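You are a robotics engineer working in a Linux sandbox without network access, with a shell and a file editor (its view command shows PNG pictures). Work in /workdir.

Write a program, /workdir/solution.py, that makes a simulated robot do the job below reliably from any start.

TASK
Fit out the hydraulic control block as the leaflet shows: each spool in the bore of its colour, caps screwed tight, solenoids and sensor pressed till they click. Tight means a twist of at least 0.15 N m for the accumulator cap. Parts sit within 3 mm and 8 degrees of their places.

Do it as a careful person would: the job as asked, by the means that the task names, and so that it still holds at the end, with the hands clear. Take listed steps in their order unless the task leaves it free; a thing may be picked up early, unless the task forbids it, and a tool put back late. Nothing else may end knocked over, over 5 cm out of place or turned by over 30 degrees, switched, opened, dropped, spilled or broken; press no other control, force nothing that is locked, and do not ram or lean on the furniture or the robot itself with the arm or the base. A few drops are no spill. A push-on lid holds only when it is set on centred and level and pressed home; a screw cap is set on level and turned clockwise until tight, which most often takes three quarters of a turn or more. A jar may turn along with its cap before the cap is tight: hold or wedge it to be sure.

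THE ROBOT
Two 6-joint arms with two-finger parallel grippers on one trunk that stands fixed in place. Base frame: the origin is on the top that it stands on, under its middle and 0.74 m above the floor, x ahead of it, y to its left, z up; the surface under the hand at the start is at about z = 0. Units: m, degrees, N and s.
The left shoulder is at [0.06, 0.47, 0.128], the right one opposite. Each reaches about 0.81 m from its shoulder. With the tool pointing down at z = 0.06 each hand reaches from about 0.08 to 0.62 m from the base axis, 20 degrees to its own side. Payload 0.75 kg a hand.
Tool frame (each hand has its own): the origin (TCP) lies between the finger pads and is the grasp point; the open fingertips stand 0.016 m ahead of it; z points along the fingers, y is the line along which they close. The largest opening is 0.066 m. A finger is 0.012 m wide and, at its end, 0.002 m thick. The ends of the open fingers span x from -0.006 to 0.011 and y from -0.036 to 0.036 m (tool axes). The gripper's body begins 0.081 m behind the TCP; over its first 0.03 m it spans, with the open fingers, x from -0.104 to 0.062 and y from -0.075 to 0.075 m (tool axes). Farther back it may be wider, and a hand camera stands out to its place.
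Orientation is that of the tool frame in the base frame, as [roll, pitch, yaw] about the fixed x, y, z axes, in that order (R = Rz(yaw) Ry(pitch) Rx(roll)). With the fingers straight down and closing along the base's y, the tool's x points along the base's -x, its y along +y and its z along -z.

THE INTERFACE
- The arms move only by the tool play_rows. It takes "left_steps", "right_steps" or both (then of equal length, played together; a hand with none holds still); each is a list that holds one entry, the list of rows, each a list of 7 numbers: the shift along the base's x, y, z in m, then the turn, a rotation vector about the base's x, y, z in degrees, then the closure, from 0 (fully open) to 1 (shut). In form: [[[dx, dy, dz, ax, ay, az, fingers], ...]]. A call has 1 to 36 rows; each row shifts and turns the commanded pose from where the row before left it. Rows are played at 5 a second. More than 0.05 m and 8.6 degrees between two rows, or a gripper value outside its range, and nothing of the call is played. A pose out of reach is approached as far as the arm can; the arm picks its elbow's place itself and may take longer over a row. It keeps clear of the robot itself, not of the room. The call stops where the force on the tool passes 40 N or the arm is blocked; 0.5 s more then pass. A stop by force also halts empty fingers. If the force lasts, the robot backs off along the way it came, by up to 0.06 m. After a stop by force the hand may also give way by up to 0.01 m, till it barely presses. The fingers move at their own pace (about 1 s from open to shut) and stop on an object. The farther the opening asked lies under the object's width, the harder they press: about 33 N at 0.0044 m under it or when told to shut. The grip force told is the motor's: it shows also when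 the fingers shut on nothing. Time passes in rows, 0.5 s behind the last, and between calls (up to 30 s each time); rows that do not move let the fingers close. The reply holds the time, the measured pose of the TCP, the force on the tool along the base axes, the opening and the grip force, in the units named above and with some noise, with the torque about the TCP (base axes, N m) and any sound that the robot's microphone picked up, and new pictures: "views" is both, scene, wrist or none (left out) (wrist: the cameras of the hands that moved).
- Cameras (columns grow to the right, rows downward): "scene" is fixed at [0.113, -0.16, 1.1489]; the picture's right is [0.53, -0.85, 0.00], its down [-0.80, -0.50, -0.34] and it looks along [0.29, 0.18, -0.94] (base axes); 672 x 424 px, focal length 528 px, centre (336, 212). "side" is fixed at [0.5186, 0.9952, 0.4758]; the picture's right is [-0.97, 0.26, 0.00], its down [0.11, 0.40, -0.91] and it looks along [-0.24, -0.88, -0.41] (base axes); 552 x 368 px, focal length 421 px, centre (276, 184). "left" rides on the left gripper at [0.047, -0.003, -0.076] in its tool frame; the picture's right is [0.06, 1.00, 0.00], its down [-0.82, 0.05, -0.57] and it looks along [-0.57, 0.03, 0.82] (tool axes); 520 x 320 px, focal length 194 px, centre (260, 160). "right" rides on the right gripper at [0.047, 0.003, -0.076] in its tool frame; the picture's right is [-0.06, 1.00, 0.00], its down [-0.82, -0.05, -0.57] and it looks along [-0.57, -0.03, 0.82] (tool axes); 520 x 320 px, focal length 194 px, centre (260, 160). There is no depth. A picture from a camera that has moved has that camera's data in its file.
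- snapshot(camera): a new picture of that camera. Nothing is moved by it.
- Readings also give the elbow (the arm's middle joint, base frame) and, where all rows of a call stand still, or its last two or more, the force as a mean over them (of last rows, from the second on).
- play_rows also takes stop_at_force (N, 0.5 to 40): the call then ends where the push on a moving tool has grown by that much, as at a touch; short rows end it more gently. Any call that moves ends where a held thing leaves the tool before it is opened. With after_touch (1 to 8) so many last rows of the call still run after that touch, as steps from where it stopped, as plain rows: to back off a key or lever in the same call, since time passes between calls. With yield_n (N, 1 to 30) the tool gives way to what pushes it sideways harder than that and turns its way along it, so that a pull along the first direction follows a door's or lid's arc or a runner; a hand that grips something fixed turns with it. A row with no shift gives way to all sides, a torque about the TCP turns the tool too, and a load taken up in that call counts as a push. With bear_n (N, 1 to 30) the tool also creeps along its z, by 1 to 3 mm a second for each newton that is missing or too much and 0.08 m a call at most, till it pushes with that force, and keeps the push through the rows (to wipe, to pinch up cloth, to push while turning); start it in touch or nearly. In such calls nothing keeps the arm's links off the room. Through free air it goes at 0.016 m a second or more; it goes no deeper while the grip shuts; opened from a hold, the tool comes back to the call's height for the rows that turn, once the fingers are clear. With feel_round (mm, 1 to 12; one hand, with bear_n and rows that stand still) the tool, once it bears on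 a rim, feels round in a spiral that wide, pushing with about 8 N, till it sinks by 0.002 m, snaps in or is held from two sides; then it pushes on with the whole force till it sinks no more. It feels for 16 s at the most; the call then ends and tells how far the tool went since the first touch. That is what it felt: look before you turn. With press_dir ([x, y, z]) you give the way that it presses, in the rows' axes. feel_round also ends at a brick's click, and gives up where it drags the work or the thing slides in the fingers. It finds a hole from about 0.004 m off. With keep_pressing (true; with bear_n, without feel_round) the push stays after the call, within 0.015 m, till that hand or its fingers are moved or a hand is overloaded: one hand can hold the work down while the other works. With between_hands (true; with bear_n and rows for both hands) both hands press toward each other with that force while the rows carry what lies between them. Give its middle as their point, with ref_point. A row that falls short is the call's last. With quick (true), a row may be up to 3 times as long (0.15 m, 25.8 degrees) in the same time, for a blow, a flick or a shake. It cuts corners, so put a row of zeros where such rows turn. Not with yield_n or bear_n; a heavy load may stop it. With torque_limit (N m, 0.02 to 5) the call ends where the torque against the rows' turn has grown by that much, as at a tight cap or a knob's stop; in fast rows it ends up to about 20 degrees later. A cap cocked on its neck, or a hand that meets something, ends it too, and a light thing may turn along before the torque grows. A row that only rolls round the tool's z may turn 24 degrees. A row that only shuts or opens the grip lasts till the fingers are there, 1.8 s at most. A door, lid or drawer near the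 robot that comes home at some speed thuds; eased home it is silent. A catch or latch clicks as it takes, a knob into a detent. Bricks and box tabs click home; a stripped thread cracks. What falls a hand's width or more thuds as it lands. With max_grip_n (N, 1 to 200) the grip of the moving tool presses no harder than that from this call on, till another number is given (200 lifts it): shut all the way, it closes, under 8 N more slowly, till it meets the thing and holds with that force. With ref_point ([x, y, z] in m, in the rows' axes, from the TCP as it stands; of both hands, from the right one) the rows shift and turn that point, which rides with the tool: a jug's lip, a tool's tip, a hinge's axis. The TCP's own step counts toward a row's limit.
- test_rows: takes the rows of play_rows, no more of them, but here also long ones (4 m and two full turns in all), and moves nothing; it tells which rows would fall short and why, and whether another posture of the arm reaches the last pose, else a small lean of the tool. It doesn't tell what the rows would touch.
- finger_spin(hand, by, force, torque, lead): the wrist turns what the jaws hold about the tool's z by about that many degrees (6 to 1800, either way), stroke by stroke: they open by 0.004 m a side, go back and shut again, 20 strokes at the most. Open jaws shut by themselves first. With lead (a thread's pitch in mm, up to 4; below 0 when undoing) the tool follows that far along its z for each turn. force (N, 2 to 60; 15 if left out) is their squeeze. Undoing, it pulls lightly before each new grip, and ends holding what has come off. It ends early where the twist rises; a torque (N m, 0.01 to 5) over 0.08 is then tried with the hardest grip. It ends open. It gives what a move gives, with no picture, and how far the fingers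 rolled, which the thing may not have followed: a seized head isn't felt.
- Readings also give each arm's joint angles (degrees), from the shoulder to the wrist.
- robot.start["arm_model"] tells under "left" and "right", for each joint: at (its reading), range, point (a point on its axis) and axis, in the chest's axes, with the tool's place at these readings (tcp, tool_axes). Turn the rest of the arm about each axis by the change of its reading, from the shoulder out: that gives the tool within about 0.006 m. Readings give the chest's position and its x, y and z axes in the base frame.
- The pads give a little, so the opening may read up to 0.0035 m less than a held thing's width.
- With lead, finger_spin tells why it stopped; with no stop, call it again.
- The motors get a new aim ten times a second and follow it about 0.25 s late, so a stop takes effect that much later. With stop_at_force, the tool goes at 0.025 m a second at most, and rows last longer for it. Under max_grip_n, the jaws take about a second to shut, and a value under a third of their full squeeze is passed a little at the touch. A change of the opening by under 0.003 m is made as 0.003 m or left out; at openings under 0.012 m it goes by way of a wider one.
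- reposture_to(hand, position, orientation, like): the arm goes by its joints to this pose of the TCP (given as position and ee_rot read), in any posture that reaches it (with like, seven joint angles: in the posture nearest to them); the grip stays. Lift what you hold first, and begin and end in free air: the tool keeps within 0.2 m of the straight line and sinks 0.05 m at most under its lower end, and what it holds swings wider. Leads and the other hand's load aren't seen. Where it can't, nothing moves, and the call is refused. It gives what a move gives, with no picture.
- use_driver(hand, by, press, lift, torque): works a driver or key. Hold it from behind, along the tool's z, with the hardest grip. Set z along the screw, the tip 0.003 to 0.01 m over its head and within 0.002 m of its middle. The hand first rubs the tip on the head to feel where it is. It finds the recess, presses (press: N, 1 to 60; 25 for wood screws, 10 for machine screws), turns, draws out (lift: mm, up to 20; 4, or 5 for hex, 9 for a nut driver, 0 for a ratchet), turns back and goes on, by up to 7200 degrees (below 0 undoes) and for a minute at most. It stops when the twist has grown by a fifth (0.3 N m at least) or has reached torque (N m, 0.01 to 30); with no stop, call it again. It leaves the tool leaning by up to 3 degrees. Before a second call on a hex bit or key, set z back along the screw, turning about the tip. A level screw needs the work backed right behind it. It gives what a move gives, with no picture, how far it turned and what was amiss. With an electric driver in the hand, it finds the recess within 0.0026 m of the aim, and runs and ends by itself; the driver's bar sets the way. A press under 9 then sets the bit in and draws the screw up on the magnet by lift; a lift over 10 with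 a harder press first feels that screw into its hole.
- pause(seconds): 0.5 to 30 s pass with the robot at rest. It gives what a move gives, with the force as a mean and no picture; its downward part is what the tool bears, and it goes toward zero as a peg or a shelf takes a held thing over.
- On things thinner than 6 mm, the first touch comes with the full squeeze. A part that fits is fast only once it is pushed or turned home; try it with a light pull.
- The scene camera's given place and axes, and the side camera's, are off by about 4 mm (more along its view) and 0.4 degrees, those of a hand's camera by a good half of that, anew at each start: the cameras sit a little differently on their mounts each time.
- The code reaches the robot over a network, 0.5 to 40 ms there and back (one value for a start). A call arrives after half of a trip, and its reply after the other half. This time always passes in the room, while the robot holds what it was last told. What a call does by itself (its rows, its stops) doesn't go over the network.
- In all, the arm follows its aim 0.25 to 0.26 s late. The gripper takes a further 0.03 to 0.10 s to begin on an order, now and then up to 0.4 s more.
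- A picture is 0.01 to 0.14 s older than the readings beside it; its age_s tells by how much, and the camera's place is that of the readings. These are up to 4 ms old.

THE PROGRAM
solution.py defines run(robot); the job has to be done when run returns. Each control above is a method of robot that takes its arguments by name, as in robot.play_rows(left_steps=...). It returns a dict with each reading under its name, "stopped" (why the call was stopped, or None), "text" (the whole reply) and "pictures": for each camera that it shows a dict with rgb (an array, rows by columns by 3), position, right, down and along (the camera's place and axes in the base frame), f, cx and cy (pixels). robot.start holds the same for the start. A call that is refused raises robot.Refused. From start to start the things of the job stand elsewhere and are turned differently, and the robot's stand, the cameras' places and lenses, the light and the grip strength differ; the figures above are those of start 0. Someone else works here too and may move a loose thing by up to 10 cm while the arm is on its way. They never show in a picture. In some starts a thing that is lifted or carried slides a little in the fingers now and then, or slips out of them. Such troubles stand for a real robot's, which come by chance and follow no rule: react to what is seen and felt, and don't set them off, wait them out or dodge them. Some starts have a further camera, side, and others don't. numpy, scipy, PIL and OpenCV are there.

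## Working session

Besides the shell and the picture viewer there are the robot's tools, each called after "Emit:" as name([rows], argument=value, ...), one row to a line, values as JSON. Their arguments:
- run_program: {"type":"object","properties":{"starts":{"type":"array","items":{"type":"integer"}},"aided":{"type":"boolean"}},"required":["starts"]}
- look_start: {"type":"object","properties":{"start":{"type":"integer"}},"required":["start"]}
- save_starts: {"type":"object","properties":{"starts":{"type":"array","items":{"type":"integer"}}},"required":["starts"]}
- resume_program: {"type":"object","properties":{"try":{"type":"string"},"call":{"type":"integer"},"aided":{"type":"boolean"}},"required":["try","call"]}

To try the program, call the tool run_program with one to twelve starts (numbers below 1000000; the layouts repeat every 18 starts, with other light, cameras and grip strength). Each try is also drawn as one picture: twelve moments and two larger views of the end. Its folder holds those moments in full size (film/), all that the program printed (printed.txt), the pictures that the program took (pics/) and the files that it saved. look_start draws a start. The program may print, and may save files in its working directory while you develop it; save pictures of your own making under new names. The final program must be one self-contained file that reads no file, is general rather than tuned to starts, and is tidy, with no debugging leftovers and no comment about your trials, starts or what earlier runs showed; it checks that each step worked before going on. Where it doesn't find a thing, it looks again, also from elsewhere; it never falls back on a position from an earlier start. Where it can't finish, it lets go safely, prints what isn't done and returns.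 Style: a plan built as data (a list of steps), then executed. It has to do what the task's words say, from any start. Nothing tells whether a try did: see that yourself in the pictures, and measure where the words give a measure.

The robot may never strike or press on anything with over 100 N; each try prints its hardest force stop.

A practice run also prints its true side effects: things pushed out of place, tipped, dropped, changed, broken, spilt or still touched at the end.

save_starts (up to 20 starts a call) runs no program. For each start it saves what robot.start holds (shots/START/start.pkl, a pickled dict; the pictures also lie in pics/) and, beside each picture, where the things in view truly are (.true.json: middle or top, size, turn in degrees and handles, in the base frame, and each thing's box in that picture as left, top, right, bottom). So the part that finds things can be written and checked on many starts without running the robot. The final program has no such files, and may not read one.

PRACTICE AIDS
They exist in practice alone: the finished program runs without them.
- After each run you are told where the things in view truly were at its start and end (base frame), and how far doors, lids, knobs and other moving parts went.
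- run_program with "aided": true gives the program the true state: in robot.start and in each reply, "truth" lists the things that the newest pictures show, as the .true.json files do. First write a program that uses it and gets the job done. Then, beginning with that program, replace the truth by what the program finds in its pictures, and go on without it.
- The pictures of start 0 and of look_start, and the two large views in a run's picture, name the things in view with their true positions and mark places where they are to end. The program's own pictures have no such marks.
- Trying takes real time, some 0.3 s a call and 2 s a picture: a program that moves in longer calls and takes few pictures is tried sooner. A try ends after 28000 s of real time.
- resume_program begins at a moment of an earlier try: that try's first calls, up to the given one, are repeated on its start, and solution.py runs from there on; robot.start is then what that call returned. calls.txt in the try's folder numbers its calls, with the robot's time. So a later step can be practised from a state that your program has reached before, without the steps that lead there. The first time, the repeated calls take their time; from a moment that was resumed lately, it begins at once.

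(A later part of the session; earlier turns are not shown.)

Emit:
run_program(starts=[36,37,41,43,44,45,46,47,49,50,51,52], aided=false)

```text
start 36: the program ran to its end; ended at 2121 s after 919 calls; force stops 0; side effects: none; picture: runs/026_start36/film.png
truly, at the start (base frame, m): valve spring middle [0.432, 0.517, 0.01], turned 69.0 degrees; red spool middle [0.507, 0.418, 0.017], turned -40.0 degrees; valve spring middle [0.618, 0.271, 0.01], turned -29.0 degrees; green spool middle [0.274, 0.301, 0.017], turned 58.0 degrees; valve spring middle [0.192, 0.188, 0.01], turned -171.0 degrees; blue spool middle [0.356, 0.541, 0.017], turned 148.0 degrees; valve spring middle [0.271, 0.146, 0.01], turned 42.0 degrees; gold spool middle [0.252, 0.026, 0.017], turned -82.0 degrees; accumulator spring middle [0.303, 0.185, 0.011], turned 165.0 degrees; accumulator piston middle [0.14, 0.287, 0.008], turned 96.0 degrees; accumulator spring middle [0.549, 0.456, 0.011], turned 24.0 degrees; accumulator piston middle [0.253, 0.512, 0.008], turned -50.0 degrees; oil strainer middle [0.469, -0.399, 0.018], turned 177.0 degrees; shift solenoid middle [0.186, 0.069, 0.014], turned 36.0 degrees; shift solenoid middle [0.148, -0.062, 0.014], turned 132.0 degrees; shift solenoid middle [0.48, -0.139, 0.014], turned -106.0 degrees
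truly, at the end (base frame, m): red spool middle [0.407, 0.125, 0.05], turned -73.0 degrees; blue spool middle [0.407, 0.025, 0.05], turned -179.0 degrees; gold spool middle [0.407, -0.025, 0.05], turned -28.0 degrees; accumulator spring middle [0.352, -0.024, 0.041], turned -55.0 degrees; accumulator piston middle [0.353, -0.024, 0.06], turned -41.0 degrees; accumulator spring middle [0.351, 0.126, 0.041], turned -23.0 degrees; accumulator piston middle [0.353, 0.125, 0.06], turned -126.0 degrees; oil strainer middle [0.353, 0.076, 0.072], turned -11.0 degrees; shift solenoid middle [0.407, 0.125, 0.095], turned 30.0 degrees; shift solenoid middle [0.407, 0.025, 0.095], turned -127.0 degrees; shift solenoid middle [0.407, -0.025, 0.095], turned 158.0 degrees; shift solenoid middle [0.407, 0.075, 0.095], turned -106.0 degrees; accumulator cap middle [0.353, -0.025, 0.08], turned 178.0 degrees; accumulator cap middle [0.353, 0.125, 0.08], turned 69.0 degrees; temperature sensor middle [0.353, 0.025, 0.083], turned -161.0 degrees; small spares bin middle [0.703, -0.4, 0.038], turned -89.0 degrees
DONE

start 37: the program ran to its end; ended at 2018 s after 893 calls; force stops 0; side effects: none; picture: runs/026_start37/film.png
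truly, at the start (base frame, m): valve spring middle [0.199, 0.261, 0.01], turned -90.0 degrees; red spool middle [0.511, -0.066, 0.017], turned 86.0 degrees; valve spring middle [0.594, 0.333, 0.01], turned -86.0 degrees; green spool middle [0.362, 0.507, 0.017], turned 33.0 degrees; valve spring middle [0.257, 0.132, 0.01], turned 93.0 degrees; blue spool middle [0.248, 0.187, 0.017], turned 101.0 degrees; valve spring middle [0.524, 0.105, 0.01], turned 14.0 degrees; gold spool middle [0.259, -0.029, 0.017], turned 89.0 degrees; accumulator spring middle [0.442, 0.137, 0.011], turned -146.0 degrees; accumulator piston middle [0.34, 0.138, 0.008], turned 166.0 degrees; accumulator spring middle [0.229, 0.395, 0.011], turned -60.0 degrees; accumulator piston middle [0.139, 0.269, 0.008], turned -99.0 degrees; oil strainer middle [0.512, -0.255, 0.018], turned 34.0 degrees; shift solenoid middle [0.224, 0.028, 0.014], turned -106.0 degrees; shift solenoid middle [0.419, -0.467, 0.014], turned -75.0 degrees; shift solenoid middle [0.161, -0.105, 0.014], turned 69.0 degrees
truly, at the end (base frame, m): valve spring middle [0.406, 0.074, 0.023], turned -166.0 degrees; red spool middle [0.406, 0.075, 0.05], turned 47.0 degrees; valve spring middle [0.407, -0.025, 0.023], turned 135.0 degrees; green spool middle [0.406, 0.025, 0.05], turned -143.0 degrees; valve spring middle [0.406, 0.025, 0.023], turned 40.0 degrees; blue spool middle [0.407, -0.025, 0.05], turned -20.0 degrees; valve spring middle [0.406, -0.076, 0.023], turned 19.0 degrees; gold spool middle [0.407, -0.075, 0.05], turned 145.0 degrees; accumulator spring middle [0.352, -0.074, 0.041], turned -38.0 degrees; accumulator piston middle [0.353, -0.075, 0.06], turned -178.0 degrees; accumulator spring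 middle [0.351, 0.075, 0.041], turned -107.0 degrees; accumulator piston middle [0.353, 0.075, 0.06], turned -131.0 degrees; oil strainer middle [0.352, 0.025, 0.072], turned 147.0 degrees; shift solenoid middle [0.407, -0.075, 0.095], turned -48.0 degrees; shift solenoid middle [0.407, -0.025, 0.095], turned 164.0 degrees; shift solenoid middle [0.406, 0.075, 0.095], turned -138.0 degrees
DONE

start 41: the program ran to its end; ended at 1921 s after 866 calls; force stops 0; side effects: none; picture: runs/026_start41/film.png
truly, at the start (base frame, m): valve spring middle [0.454, 0.299, 0.01], turned -19.0 degrees; red spool middle [0.113, 0.36, 0.017], turned 19.0 degrees; valve spring middle [0.04, 0.302, 0.01], turned -157.0 degrees; green spool middle [0.391, 0.354, 0.017], turned -82.0 degrees; valve spring middle [0.079, 0.174, 0.01], turned 32.0 degrees; blue spool middle [0.113, 0.205, 0.017], turned 10.0 degrees; valve spring middle [0.152, 0.072, 0.01], turned 140.0 degrees; gold spool middle [0.176, 0.124, 0.017], turned -128.0 degrees; accumulator spring middle [0.432, 0.379, 0.011], turned -122.0 degrees; accumulator piston middle [0.174, 0.019, 0.008], turned -96.0 degrees; accumulator spring middle [0.133, 0.275, 0.011], turned -159.0 degrees; accumulator piston middle [0.443, 0.147, 0.008], turned -50.0 degrees; oil strainer middle [0.444, -0.231, 0.018], turned -37.0 degrees; shift solenoid middle [0.162, -0.217, 0.018], turned -150.0 degrees; shift solenoid middle [0.266, -0.37, 0.018], turned -100.0 degrees; shift solenoid middle [0.158, -0.168, 0.014], turned -136.0 degrees
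truly, at the end (base frame, m): valve spring middle [0.306, 0.075, 0.023], turned 21.0 degrees; red spool middle [0.307, 0.125, 0.05], turned 38.0 degrees; valve spring middle [0.307, 0.025, 0.023], turned -109.0 degrees; green spool middle [0.307, 0.075, 0.05], turned -147.0 degrees; valve spring middle [0.306, -0.025, 0.023], turned 52.0 degrees; blue spool middle [0.307, 0.025, 0.05], turned 69.0 degrees; valve spring middle [0.307, 0.126, 0.023], turned 107.0 degrees; gold spool middle [0.307, -0.025, 0.05], turned -67.0 degrees; accumulator spring middle [0.252, -0.024, 0.041], turned -104.0 degrees; accumulator piston middle [0.253, -0.025, 0.06], turned -75.0 degrees; accumulator spring middle [0.252, 0.127, 0.041], turned -148.0 degrees; oil strainer middle [0.252, 0.075, 0.072], turned -122.0 degrees; shift solenoid middle [0.307, 0.075, 0.095], turned 0.0 degrees; shift solenoid middle [0.306, 0.125, 0.095], turned -95.0 degrees; shift solenoid middle [0.307, 0.025, 0.095], turned -29.0 degrees; shift solenoid middle [0.307, -0.025, 0.095], turned 48.0 degrees
DONE

start 43: the program ran to its end; ended at 2466 s after 1146 calls; force stops 0; side effects: none; picture: runs/026_start43/film.png
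truly, at the start (base frame, m): valve spring middle [0.36, 0.499, 0.01], turned 127.0 degrees; red spool middle [0.375, 0.275, 0.017], turned -155.0 degrees; valve spring middle [0.268, 0.608, 0.01], turned -85.0 degrees; green spool middle [0.315, 0.458, 0.017], turned 116.0 degrees; valve spring middle [0.1, 0.307, 0.01], turned -167.0 degrees; blue spool middle [0.328, 0.239, 0.017], turned 69.0 degrees; valve spring middle [0.129, 0.233, 0.01], turned 30.0 degrees; gold spool middle [0.34, 0.277, 0.017], turned 165.0 degrees; accumulator spring middle [0.055, 0.14, 0.011], turned -120.0 degrees; accumulator piston middle [0.056, 0.223, 0.008], turned -13.0 degrees; accumulator spring middle [0.366, 0.385, 0.011], turned 108.0 degrees; accumulator piston middle [0.277, 0.283, 0.012], turned 100.0 degrees; oil strainer middle [0.08, 0.012, 0.018], turned 123.0 degrees; shift solenoid middle [0.393, -0.237, 0.014], turned 7.0 degrees; shift solenoid middle [0.438, -0.053, 0.014], turned -155.0 degrees; shift solenoid middle [0.23, -0.306, 0.014], turned -20.0 degrees
truly, at the end (base frame, m): valve spring middle [0.257, 0.175, 0.023], turned 67.0 degrees; red spool middle [0.257, 0.225, 0.05], turned -121.0 degrees; valve spring middle [0.256, 0.226, 0.023], turned -179.0 degrees; green spool middle [0.257, 0.175, 0.05], turned 107.0 degrees; valve spring middle [0.257, 0.125, 0.023], turned 128.0 degrees; blue spool middle [0.257, 0.125, 0.05], turned 48.0 degrees; valve spring middle [0.257, 0.075, 0.023], turned -126.0 degrees; gold spool middle [0.256, 0.075, 0.05], turned 146.0 degrees; accumulator spring middle [0.202, 0.076, 0.041], turned -37.0 degrees; accumulator piston middle [0.203, 0.076, 0.06], turned -120.0 degrees; accumulator spring middle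 [0.201, 0.227, 0.041], turned 96.0 degrees; accumulator piston middle [0.202, 0.225, 0.06], turned 132.0 degrees; oil strainer middle [0.203, 0.176, 0.072], turned 78.0 degrees; shift solenoid middle [0.257, 0.175, 0.095], turned 4.0 degrees; shift solenoid middle [0.257, 0.075, 0.095], turned -46.0 degrees; shift solenoid middle [0.257, 0.125, 0.095], turned -83.0 degrees
DONE

start 44: the program ran to its end; ended at 2407 s after 1054 calls; force stops 0; side effects: none; picture: runs/026_start44/film.png
truly, at the start (base frame, m): valve spring middle [0.357, 0.34, 0.01], turned -83.0 degrees; red spool middle [0.231, -0.138, 0.017], turned 28.0 degrees; valve spring middle [0.424, 0.332, 0.01], turned 23.0 degrees; green spool middle [0.487, 0.054, 0.017], turned -138.0 degrees; valve spring middle [0.117, 0.078, 0.01], turned 15.0 degrees; blue spool middle [0.375, 0.385, 0.017], turned -84.0 degrees; valve spring middle [0.529, -0.027, 0.01], turned 40.0 degrees; gold spool middle [0.532, 0.033, 0.017], turned -166.0 degrees; accumulator spring middle [0.527, 0.2, 0.011], turned 59.0 degrees; accumulator piston middle [0.264, -0.032, 0.008], turned 11.0 degrees; accumulator spring middle [0.094, 0.129, 0.011], turned 120.0 degrees; accumulator piston middle [0.481, 0.011, 0.008], turned 16.0 degrees; oil strainer middle [0.213, 0.066, 0.018], turned -61.0 degrees; shift solenoid middle [0.348, -0.523, 0.014], turned 146.0 degrees; shift solenoid middle [0.301, -0.241, 0.014], turned -36.0 degrees; shift solenoid middle [0.256, -0.415, 0.014], turned -94.0 degrees
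truly, at the end (base frame, m): valve spring middle [0.407, -0.025, 0.023], turned 33.0 degrees; red spool middle [0.407, -0.025, 0.05], turned -105.0 degrees; valve spring middle [0.407, -0.176, 0.023], turned -30.0 degrees; green spool middle [0.406, -0.075, 0.05], turned -108.0 degrees; valve spring middle [0.406, -0.076, 0.023], turned -16.0 degrees; blue spool middle [0.406, -0.125, 0.05], turned 173.0 degrees; gold spool middle [0.406, -0.175, 0.05], turned -101.0 degrees; accumulator spring middle [0.351, -0.024, 0.041], turned 114.0 degrees; accumulator piston middle [0.353, -0.025, 0.06], turned -111.0 degrees; accumulator spring middle [0.351, -0.176, 0.041], turned 162.0 degrees; accumulator piston middle [0.353, -0.175, 0.06], turned 15.0 degrees; oil strainer middle [0.353, -0.075, 0.072], turned -19.0 degrees; shift solenoid middle [0.407, -0.175, 0.095], turned 2.0 degrees; shift solenoid middle [0.407, -0.125, 0.095], turned -41.0 degrees; shift solenoid middle [0.407, -0.075, 0.095], turned -64.0 degrees; shift solenoid middle [0.406, -0.025, 0.095], turned -61.0 degrees
DONE

start 45: the program ran to its end; ended at 2161 s after 1016 calls; force stops 0; side effects: none; picture: runs/026_start45/film.png
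truly, at the start (base frame, m): valve spring middle [0.106, 0.34, 0.01], turned 31.0 degrees; red spool middle [0.446, 0.423, 0.017], turned 156.0 degrees; valve spring middle [0.465, 0.067, 0.01], turned -104.0 degrees; green spool middle [0.463, 0.196, 0.017], turned 81.0 degrees; valve spring middle [0.461, 0.028, 0.01], turned -97.0 degrees; blue spool middle [0.163, 0.038, 0.017], turned -142.0 degrees; valve spring middle [0.446, 0.159, 0.01], turned -100.0 degrees; gold spool middle [0.224, 0.059, 0.017], turned -55.0 degrees; accumulator spring middle [0.518, 0.353, 0.011], turned -142.0 degrees; accumulator piston middle [0.183, -0.026, 0.008], turned 27.0 degrees; accumulator spring middle [0.269, 0.441, 0.011], turned 164.0 degrees; accumulator piston middle [0.076, 0.158, 0.008], turned -172.0 degrees; oil strainer middle [0.263, -0.505, 0.018], turned -142.0 degrees; shift solenoid middle [0.193, -0.098, 0.014], turned -53.0 degrees; shift solenoid middle [0.466, -0.145, 0.014], turned 28.0 degrees; shift solenoid middle [0.212, -0.238, 0.018], turned -176.0 degrees
truly, at the end (base frame, m): valve spring middle [0.357, 0.025, 0.023], turned 139.0 degrees; red spool middle [0.356, 0.025, 0.05], turned -177.0 degrees; green spool middle [0.356, -0.025, 0.05], turned -20.0 degrees; blue spool middle [0.357, -0.075, 0.05], turned -94.0 degrees; gold spool middle [0.356, -0.125, 0.05], turned 6.0 degrees; accumulator piston middle [0.302, 0.025, 0.06], turned -21.0 degrees; accumulator spring middle [0.302, 0.025, 0.041], turned 52.0 degrees; accumulator piston middle [0.302, -0.125, 0.06], turned -142.0 degrees; oil strainer middle [0.302, -0.025, 0.072], turned -142.0 degrees; shift solenoid middle [0.356, -0.075, 0.095], turned -40.0 degrees; shift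 solenoid middle [0.356, -0.125, 0.095], turned -9.0 degrees; shift solenoid middle [0.356, 0.025, 0.095], turned -63.0 degrees; shift solenoid middle [0.356, -0.025, 0.095], turned -42.0 degrees; accumulator cap middle [0.302, 0.025, 0.08], turned 138.0 degrees; accumulator cap middle [0.302, -0.125, 0.08], turned -132.0 degrees; temperature sensor middle [0.302, -0.075, 0.083], turned -125.0 degrees
DONE

start 46: the program ran to its end; ended at 2111 s after 1059 calls; force stops 0; side effects: none; picture: runs/026_start46/film.png
truly, at the start (base frame, m): valve spring middle [0.377, 0.425, 0.01], turned 43.0 degrees; red spool middle [0.429, 0.608, 0.017], turned 105.0 degrees; valve spring middle [0.121, 0.587, 0.01], turned 86.0 degrees; green spool middle [0.242, 0.561, 0.017], turned -54.0 degrees; valve spring middle [0.326, 0.465, 0.016], turned 99.0 degrees; blue spool middle [0.177, 0.583, 0.017], turned -57.0 degrees; valve spring middle [0.128, 0.174, 0.01], turned -171.0 degrees; gold spool middle [0.26, 0.307, 0.017], turned -121.0 degrees; accumulator spring middle [0.415, 0.298, 0.011], turned 19.0 degrees; accumulator piston middle [0.406, 0.377, 0.008], turned -5.0 degrees; accumulator spring middle [0.387, 0.182, 0.011], turned -7.0 degrees; accumulator piston middle [0.173, 0.241, 0.008], turned -19.0 degrees; oil strainer middle [0.422, 0.032, 0.018], turned 99.0 degrees; shift solenoid middle [0.359, -0.286, 0.014], turned -96.0 degrees; shift solenoid middle [0.079, 0.082, 0.014], turned 119.0 degrees; shift solenoid middle [0.5, -0.073, 0.014], turned -70.0 degrees
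truly, at the end (base frame, m): valve spring middle [0.307, 0.176, 0.023], turned 36.0 degrees; red spool middle [0.307, 0.225, 0.05], turned 40.0 degrees; valve spring middle [0.307, 0.226, 0.023], turned -11.0 degrees; green spool middle [0.307, 0.176, 0.05], turned -154.0 degrees; valve spring middle [0.307, 0.076, 0.023], turned 82.0 degrees; blue spool middle [0.306, 0.126, 0.05], turned -138.0 degrees; valve spring middle [0.307, 0.126, 0.023], turned 173.0 degrees; gold spool middle [0.306, 0.076, 0.05], turned -87.0 degrees; accumulator spring middle [0.252, 0.076, 0.041], turned 39.0 degrees; accumulator piston middle [0.252, 0.076, 0.06], turned -2.0 degrees; accumulator spring middle [0.252, 0.227, 0.041], turned 13.0 degrees; accumulator piston middle [0.253, 0.225, 0.06], turned 32.0 degrees; oil strainer middle [0.253, 0.175, 0.072], turned -45.0 degrees; shift solenoid middle [0.307, 0.225, 0.095], turned 67.0 degrees; shift solenoid middle [0.306, 0.075, 0.095], turned -46.0 degrees; shift solenoid middle [0.306, 0.125, 0.095], turned -140.0 degrees
DONE

start 47: the program ran to its end; ended at 2074 s after 1112 calls; force stops 0; side effects: none; picture: runs/026_start47/film.png
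truly, at the start (base frame, m): valve spring middle [0.316, 0.494, 0.01], turned 71.0 degrees; red spool middle [0.223, 0.152, 0.017], turned -139.0 degrees; valve spring middle [0.506, 0.106, 0.01], turned -158.0 degrees; green spool middle [0.189, 0.22, 0.017], turned 128.0 degrees; valve spring middle [0.113, 0.286, 0.01], turned -179.0 degrees; blue spool middle [0.472, 0.23, 0.017], turned -175.0 degrees; valve spring middle [0.24, 0.453, 0.01], turned 162.0 degrees; gold spool middle [0.245, 0.038, 0.017], turned 48.0 degrees; accumulator spring middle [0.546, 0.246, 0.011], turned 155.0 degrees; accumulator piston middle [0.554, 0.326, 0.008], turned -29.0 degrees; accumulator spring middle [0.236, 0.1, 0.011], turned -52.0 degrees; accumulator piston middle [0.505, 0.369, 0.008], turned 131.0 degrees; oil strainer middle [0.565, -0.22, 0.018], turned -35.0 degrees; shift solenoid middle [0.195, 0.029, 0.014], turned 87.0 degrees; shift solenoid middle [0.11, -0.186, 0.014], turned 135.0 degrees; shift solenoid middle [0.582, -0.305, 0.014], turned -147.0 degrees
truly, at the end (base frame, m): valve spring middle [0.408, 0.025, 0.023], turned 132.0 degrees; red spool middle [0.407, 0.075, 0.05], turned -27.0 degrees; green spool middle [0.407, 0.025, 0.05], turned -104.0 degrees; valve spring middle [0.407, 0.076, 0.023], turned -77.0 degrees; blue spool middle [0.406, -0.025, 0.05], turned -80.0 degrees; valve spring middle [0.407, -0.025, 0.023], turned -87.0 degrees; gold spool middle [0.407, -0.075, 0.05], turned 26.0 degrees; accumulator spring middle [0.351, -0.075, 0.041], turned 172.0 degrees; accumulator piston middle [0.353, -0.075, 0.06], turned 13.0 degrees; accumulator spring middle [0.351, 0.076, 0.041], turned -21.0 degrees; accumulator piston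 middle [0.352, 0.075, 0.06], turned 157.0 degrees; oil strainer middle [0.353, 0.025, 0.072], turned -13.0 degrees; shift solenoid middle [0.407, 0.075, 0.095], turned 49.0 degrees; shift solenoid middle [0.407, -0.075, 0.095], turned -17.0 degrees; shift solenoid middle [0.407, 0.025, 0.095], turned -60.0 degrees; shift solenoid middle [0.407, -0.025, 0.095], turned -70.0 degrees
DONE

start 49: the program ran to its end; ended at 1981 s after 986 calls; force stops 0; side effects: none; picture: runs/026_start49/film.png
truly, at the start (base frame, m): valve spring middle [0.126, 0.193, 0.01], turned 110.0 degrees; red spool middle [0.189, 0.187, 0.017], turned -136.0 degrees; valve spring middle [0.513, 0.357, 0.01], turned -154.0 degrees; green spool middle [0.218, 0.27, 0.017], turned 7.0 degrees; valve spring middle [0.278, 0.21, 0.01], turned -92.0 degrees; blue spool middle [0.184, 0.42, 0.017], turned -20.0 degrees; valve spring middle [0.267, 0.254, 0.01], turned 25.0 degrees; gold spool middle [0.223, 0.439, 0.017], turned -117.0 degrees; accumulator spring middle [0.502, 0.292, 0.011], turned -160.0 degrees; accumulator piston middle [0.492, 0.226, 0.008], turned 163.0 degrees; accumulator spring middle [0.268, 0.15, 0.011], turned 177.0 degrees; accumulator piston middle [0.303, 0.561, 0.008], turned -14.0 degrees; oil strainer middle [0.53, -0.329, 0.018], turned -164.0 degrees; shift solenoid middle [0.507, 0.168, 0.014], turned 0.0 degrees; shift solenoid middle [0.567, -0.144, 0.014], turned -5.0 degrees; shift solenoid middle [0.216, 0.023, 0.014], turned 175.0 degrees
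truly, at the end (base frame, m): valve spring middle [0.407, 0.175, 0.023], turned 90.0 degrees; green spool middle [0.407, 0.125, 0.05], turned 22.0 degrees; valve spring middle [0.406, 0.075, 0.023], turned -157.0 degrees; blue spool middle [0.406, 0.075, 0.05], turned -139.0 degrees; gold spool middle [0.407, 0.025, 0.05], turned 91.0 degrees; accumulator spring middle [0.353, 0.024, 0.041], turned 112.0 degrees; accumulator piston middle [0.353, 0.025, 0.06], turned 178.0 degrees; oil strainer middle [0.352, 0.125, 0.072], turned -113.0 degrees; shift solenoid middle [0.407, 0.175, 0.095], turned -94.0 degrees; shift solenoid middle [0.407, 0.075, 0.095], turned -174.0 degrees; shift solenoid middle [0.407, 0.125, 0.095], turned -153.0 degrees; shift solenoid middle [0.406, 0.025, 0.095], turned -64.0 degrees; accumulator cap middle [0.353, 0.175, 0.08], turned 24.0 degrees; accumulator cap middle [0.352, 0.025, 0.08], turned 22.0 degrees; temperature sensor middle [0.353, 0.075, 0.083], turned -158.0 degrees; hydraulic control block middle [0.38, 0.1, 0.042], turned -90.0 degrees
DONE

start 50: the program ran to its end; ended at 2125 s after 1000 calls; force stops 0; side effects: none; picture: runs/026_start50/film.png
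truly, at the start (base frame, m): valve spring middle [0.176, 0.348, 0.01], turned -143.0 degrees; red spool middle [0.154, 0.088, 0.017], turned 39.0 degrees; valve spring middle [0.508, 0.226, 0.01], turned -30.0 degrees; green spool middle [0.208, 0.138, 0.017], turned -159.0 degrees; valve spring middle [0.192, -0.037, 0.01], turned 171.0 degrees; blue spool middle [0.467, 0.154, 0.017], turned -90.0 degrees; valve spring middle [0.36, 0.401, 0.01], turned 45.0 degrees; gold spool middle [0.108, 0.246, 0.017], turned 112.0 degrees; accumulator spring middle [0.499, 0.047, 0.011], turned 60.0 degrees; accumulator piston middle [0.08, 0.076, 0.008], turned 108.0 degrees; accumulator spring middle [0.46, 0.211, 0.011], turned -31.0 degrees; accumulator piston middle [0.465, -0.002, 0.008], turned 118.0 degrees; oil strainer middle [0.443, -0.153, 0.018], turned -95.0 degrees; shift solenoid middle [0.229, -0.102, 0.014], turned 45.0 degrees; shift solenoid middle [0.336, -0.201, 0.014], turned 156.0 degrees; shift solenoid middle [0.301, -0.486, 0.014], turned -158.0 degrees
truly, at the end (base frame, m): valve spring middle [0.356, -0.075, 0.023], turned -8.0 degrees; red spool middle [0.357, 0.025, 0.05], turned 104.0 degrees; valve spring middle [0.357, -0.125, 0.023], turned -157.0 degrees; green spool middle [0.357, -0.025, 0.05], turned -121.0 degrees; valve spring middle [0.357, -0.026, 0.023], turned -82.0 degrees; blue spool middle [0.356, -0.075, 0.05], turned -50.0 degrees; valve spring middle [0.357, 0.025, 0.023], turned 96.0 degrees; gold spool middle [0.356, -0.125, 0.05], turned 100.0 degrees; accumulator spring middle [0.303, -0.126, 0.041], turned -179.0 degrees; accumulator piston middle [0.302, -0.125, 0.06], turned -109.0 degrees; accumulator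 spring middle [0.302, 0.027, 0.041], turned -13.0 degrees; accumulator piston middle [0.303, 0.025, 0.06], turned 20.0 degrees; oil strainer middle [0.303, -0.025, 0.072], turned -17.0 degrees; shift solenoid middle [0.357, 0.025, 0.095], turned 41.0 degrees; shift solenoid middle [0.356, -0.125, 0.095], turned 25.0 degrees; shift solenoid middle [0.357, -0.025, 0.095], turned -30.0 degrees
DONE

start 51: the program ran to its end; ended at 2279 s after 1061 calls; force stops 0; side effects: none; picture: runs/026_start51/film.png
truly, at the start (base frame, m): valve spring middle [0.477, 0.231, 0.01], turned 107.0 degrees; red spool middle [0.115, 0.224, 0.017], turned -7.0 degrees; valve spring middle [0.087, 0.077, 0.01], turned 174.0 degrees; green spool middle [0.183, 0.072, 0.017], turned -52.0 degrees; valve spring middle [0.176, 0.002, 0.01], turned 153.0 degrees; blue spool middle [0.188, 0.208, 0.017], turned 57.0 degrees; valve spring middle [0.447, 0.04, 0.01], turned 121.0 degrees; gold spool middle [0.415, 0.155, 0.017], turned -73.0 degrees; accumulator spring middle [0.509, -0.081, 0.011], turned 4.0 degrees; accumulator piston middle [0.474, 0.316, 0.008], turned -85.0 degrees; accumulator spring middle [0.143, 0.173, 0.011], turned 90.0 degrees; accumulator piston middle [0.495, 0.035, 0.008], turned 32.0 degrees; oil strainer middle [0.44, -0.153, 0.018], turned -172.0 degrees; shift solenoid middle [0.437, -0.392, 0.014], turned 30.0 degrees; shift solenoid middle [0.523, -0.209, 0.014], turned -77.0 degrees; shift solenoid middle [0.492, -0.034, 0.014], turned -173.0 degrees
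truly, at the end (base frame, m): red spool middle [0.357, 0.025, 0.05], turned 68.0 degrees; valve spring middle [0.357, -0.125, 0.023], turned -83.0 degrees; green spool middle [0.357, -0.025, 0.05], turned 7.0 degrees; valve spring middle [0.357, -0.025, 0.023], turned -176.0 degrees; blue spool middle [0.357, -0.075, 0.05], turned -168.0 degrees; gold spool middle [0.357, -0.125, 0.05], turned -91.0 degrees; accumulator spring middle [0.301, -0.126, 0.041], turned 147.0 degrees; accumulator piston middle [0.303, 0.025, 0.06], turned -99.0 degrees; accumulator spring middle [0.303, 0.026, 0.041], turned 107.0 degrees; oil strainer middle [0.303, -0.025, 0.072], turned 145.0 degrees; shift solenoid middle [0.357, -0.025, 0.095], turned -39.0 degrees; shift solenoid middle [0.357, 0.025, 0.095], turned -65.0 degrees; shift solenoid middle [0.357, -0.125, 0.095], turned -21.0 degrees; shift solenoid middle [0.357, -0.075, 0.095], turned -33.0 degrees; accumulator cap middle [0.303, -0.125, 0.079], turned -136.0 degrees; accumulator cap middle [0.303, 0.025, 0.08], turned 161.0 degrees
DONE

start 52: the program ran to its end; ended at 1901 s after 935 calls; force stops 0; side effects: none; picture: runs/026_start52/film.png
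truly, at the start (base frame, m): valve spring middle [0.511, 0.148, 0.01], turned 74.0 degrees; red spool middle [0.538, -0.034, 0.017], turned 64.0 degrees; valve spring middle [0.174, 0.088, 0.01], turned -146.0 degrees; green spool middle [0.205, 0.051, 0.017], turned 9.0 degrees; valve spring middle [0.108, 0.02, 0.01], turned -70.0 degrees; blue spool middle [0.499, -0.167, 0.017], turned -144.0 degrees; valve spring middle [0.485, -0.095, 0.01], turned 100.0 degrees; gold spool middle [0.502, -0.007, 0.017], turned 104.0 degrees; accumulator spring middle [0.339, 0.395, 0.011], turned 23.0 degrees; accumulator piston middle [0.204, -0.025, 0.008], turned -2.0 degrees; accumulator spring middle [0.185, -0.086, 0.011], turned -34.0 degrees; accumulator piston middle [0.533, 0.05, 0.008], turned -11.0 degrees; oil strainer middle [0.259, -0.226, 0.018], turned 26.0 degrees; shift solenoid middle [0.479, -0.473, 0.017], turned 21.0 degrees; shift solenoid middle [0.441, -0.539, 0.014], turned -58.0 degrees; shift solenoid middle [0.187, -0.339, 0.014], turned -50.0 degrees
truly, at the end (base frame, m): valve spring middle [0.406, -0.176, 0.023], turned 12.0 degrees; valve spring middle [0.407, -0.075, 0.023], turned -153.0 degrees; green spool middle [0.407, -0.075, 0.05], turned -13.0 degrees; valve spring middle [0.406, -0.125, 0.023], turned -82.0 degrees; blue spool middle [0.406, -0.125, 0.05], turned -103.0 degrees; gold spool middle [0.406, -0.176, 0.05], turned -132.0 degrees; accumulator spring middle [0.351, -0.175, 0.041], turned -55.0 degrees; accumulator piston middle [0.352, -0.026, 0.06], turned -87.0 degrees; accumulator spring middle [0.353, -0.026, 0.041], turned -126.0 degrees; accumulator piston middle [0.352, -0.176, 0.06], turned -62.0 degrees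; oil strainer middle [0.352, -0.075, 0.072], turned 15.0 degrees; shift solenoid middle [0.406, -0.175, 0.095], turned -4.0 degrees; shift solenoid middle [0.406, -0.025, 0.095], turned 158.0 degrees; shift solenoid middle [0.406, -0.125, 0.095], turned -28.0 degrees; shift solenoid middle [0.406, -0.075, 0.095], turned -40.0 degrees; accumulator cap middle [0.352, -0.175, 0.08], turned 40.0 degrees
DONE
```

```bash
cd /workdir; ls; ls runs | tail -20; for d in runs/026_start*; do echo "== $d"; grep -E "TROUBLE|NO HOLD|NOT THERE" $d/out.txt | cut -c1-200; done
```

```text
base0.py
build.py
cal0.py
cams003.pkl
dev.py
dev_base.py
e10.py
e11.py
e12.py
e13.py
e6.py
e8.py
e9.py
e_tmp.py
ed.py
exp_base.py
fit1.py
fit2.py
fit3.py
hull.npy
kin.py
lib.py
lint.py
mech.py
mont.py
o1.txt
o2.txt
par.sh
pics
rect.py
rl.py
runs
sfm.py
shots
so.sh
solution.py
src
start0
t1.py
t2.py
t_a.py
t_b.py
t_base.py
t_bel.py
t_block.py
t_c.py
t_cal.py
t_clear.py
t_close.py
t_col.py
t_dbg.py
t_ent.py
t_find.py
t_find2.py
t_fr.py
t_fric.py
t_furn.py
t_held.py
t_held2.py
t_held3.py
t_held4.py
t_held5.py
t_held6.py
t_lag.py
t_lag2.py
t_lean.py
t_lean2.py
t_lean3.py
t_lean4.py
t_lean5.py
t_ly.py
t_ly2.py
t_ly3.py
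t_map.py
t_model.py
t_plan.py
t_plan0.py
t_plan2.py
t_recal.py
t_riv.py
t_roll.py
t_set.py
t_shape.py
t_str.py
t_str2.py
t_str3.py
t_str4.py
t_tab.py
t_top.py
t_w.py
t_way.py
util.py
v
x1.py
x2.py
x3.py
025_start22
025_start23
025_start24
025_start25
025_start26
025_start30
025_start32
025_start35
026_start36
026_start37
026_start41
026_start43
026_start44
026_start45
026_start46
026_start47
026_start49
026_start50
026_start51
026_start52
== runs/026_start36
 271 TROUBLE the piston didn't go into its bore
== runs/026_start37
== runs/026_start41
== runs/026_start43
 693 TROUBLE the green spool has stuck in the mouth of its bore
== runs/026_start44
== runs/026_start45
 204   NOT THERE
 215   NO HOLD 0.0217
== runs/026_start46
 639   NOT THERE
== runs/026_start47
 237   NOT THERE
== runs/026_start49
 194 TROUBLE the piston has stuck in the mouth of its bore
== runs/026_start50
== runs/026_start51
== runs/026_start52
```

```bash
cd /workdir; wc -l src/*.py; cat build.py lint.py
```

```text
   145 src/a_geom.py
   122 src/b_block.py
   125 src/c_calib.py
   100 src/c_space.py
   268 src/d_arm.py
   145 src/e_parts.py
    65 src/f_colour.py
    79 src/g_bench.py
   343 src/h_find.py
   199 src/i_plan.py
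   220 src/j_cell.py
   418 src/k_job.py
  2229 total
"""build.py [--final] [--from RUN CALL] tails..."""
import sys,glob,pickle,base64,zlib,numpy as np
a=sys.argv[1:];src=''.join(open(f).read() for f in sorted(glob.glob('src/*.py')))
if a[:1]==['--final']: src=''.join(l for l in src.splitlines(True) if not l.rstrip().endswith('# dev'))
else:
    src+=open('dev.py').read()
    if a[:1]==['--from']:
        d=pickle.load(open(f'runs/{a[1]}/states.pkl','rb'))[int(a[2])];s0=pickle.load(open(f'runs/{a[1]}/log.pkl','rb'))[0]
        s0={'arm_model':s0['arm_model'],'pictures':{c:{**p,'rgb':np.zeros((2,2,3),'u1')} for c,p in s0['pictures'].items()}}
        src+='STATE=%r\n'%base64.b64encode(zlib.compress(pickle.dumps((d,s0))));a=a[3:]
    for f in a: src+=open(f).read()
open('solution.py','w').write(src)
compile(src,'solution.py','exec')
"""undefined and unused names in the final build"""
import ast,glob,builtins,symtable,re
src=''.join(open(f).read() for f in sorted(glob.glob('src/*.py')))
src=''.join(l for l in src.splitlines(True) if not l.rstrip().endswith('# dev'))
top=symtable.symtable(src,'s','exec');defined={s.get_name() for s in top.get_symbols() if s.is_assigned() or s.is_imported()}
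def walk(t):
    for s in t.get_symbols():
        n=s.get_name()
        if s.is_global() and s.is_referenced() and n not in defined and not hasattr(builtins,n): print('undefined',n,'in',t.get_name())
        if t.get_type()=='function' and s.is_local() and not s.is_referenced() and False and not any(n in [x.get_name() for x in c.get_symbols()] for c in t.get_children()): print('unused local',n,'in',t.get_name())
    for c in t.get_children(): walk(c)
walk(top)
tree=ast.parse(src);attrs={n.attr for n in ast.walk(tree) if isinstance(n,ast.Attribute) and isinstance(n.ctx,ast.Load)};names={n.id for n in ast.walk(tree) if isinstance(n,ast.Name) and isinstance(n.ctx,ast.Load)}
for n in sorted(defined-names-{'run'}): print('unused global',n)
own=set()
for c in ast.walk(tree):
    if isinstance(c,ast.ClassDef):
        for f in c.body:
            n=f.name if isinstance(f,ast.FunctionDef) else f.target.id if isinstance(f,ast.AnnAssign) else f.targets[0].id if isinstance(f,ast.Assign) else None
            own.add(n)
            if n and not n.startswith('__') and n not in attrs: print('unused member',c.name,n)
stored={n.attr for n in ast.walk(tree) if isinstance(n,ast.Attribute) and isinstance(n.ctx,ast.Store)}
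for n in stored-attrs: print('attr never read',n)
for n in ast.walk(tree):
    if isinstance(n,ast.Attribute) and isinstance(n.ctx,ast.Load) and n.attr not in own|stored:
        b=n.value;b=b.id if isinstance(b,ast.Name) else b.attr if isinstance(b,ast.Attribute) else None
        if b in('self','cell','arm','stance','take','part','kind','view','held','planner','move','job','link','calibration','kinematics'): print('unknown attr',b,n.attr,n.lineno)
print(len(src.splitlines()),'lines, longest',max(map(len,src.splitlines())))
```

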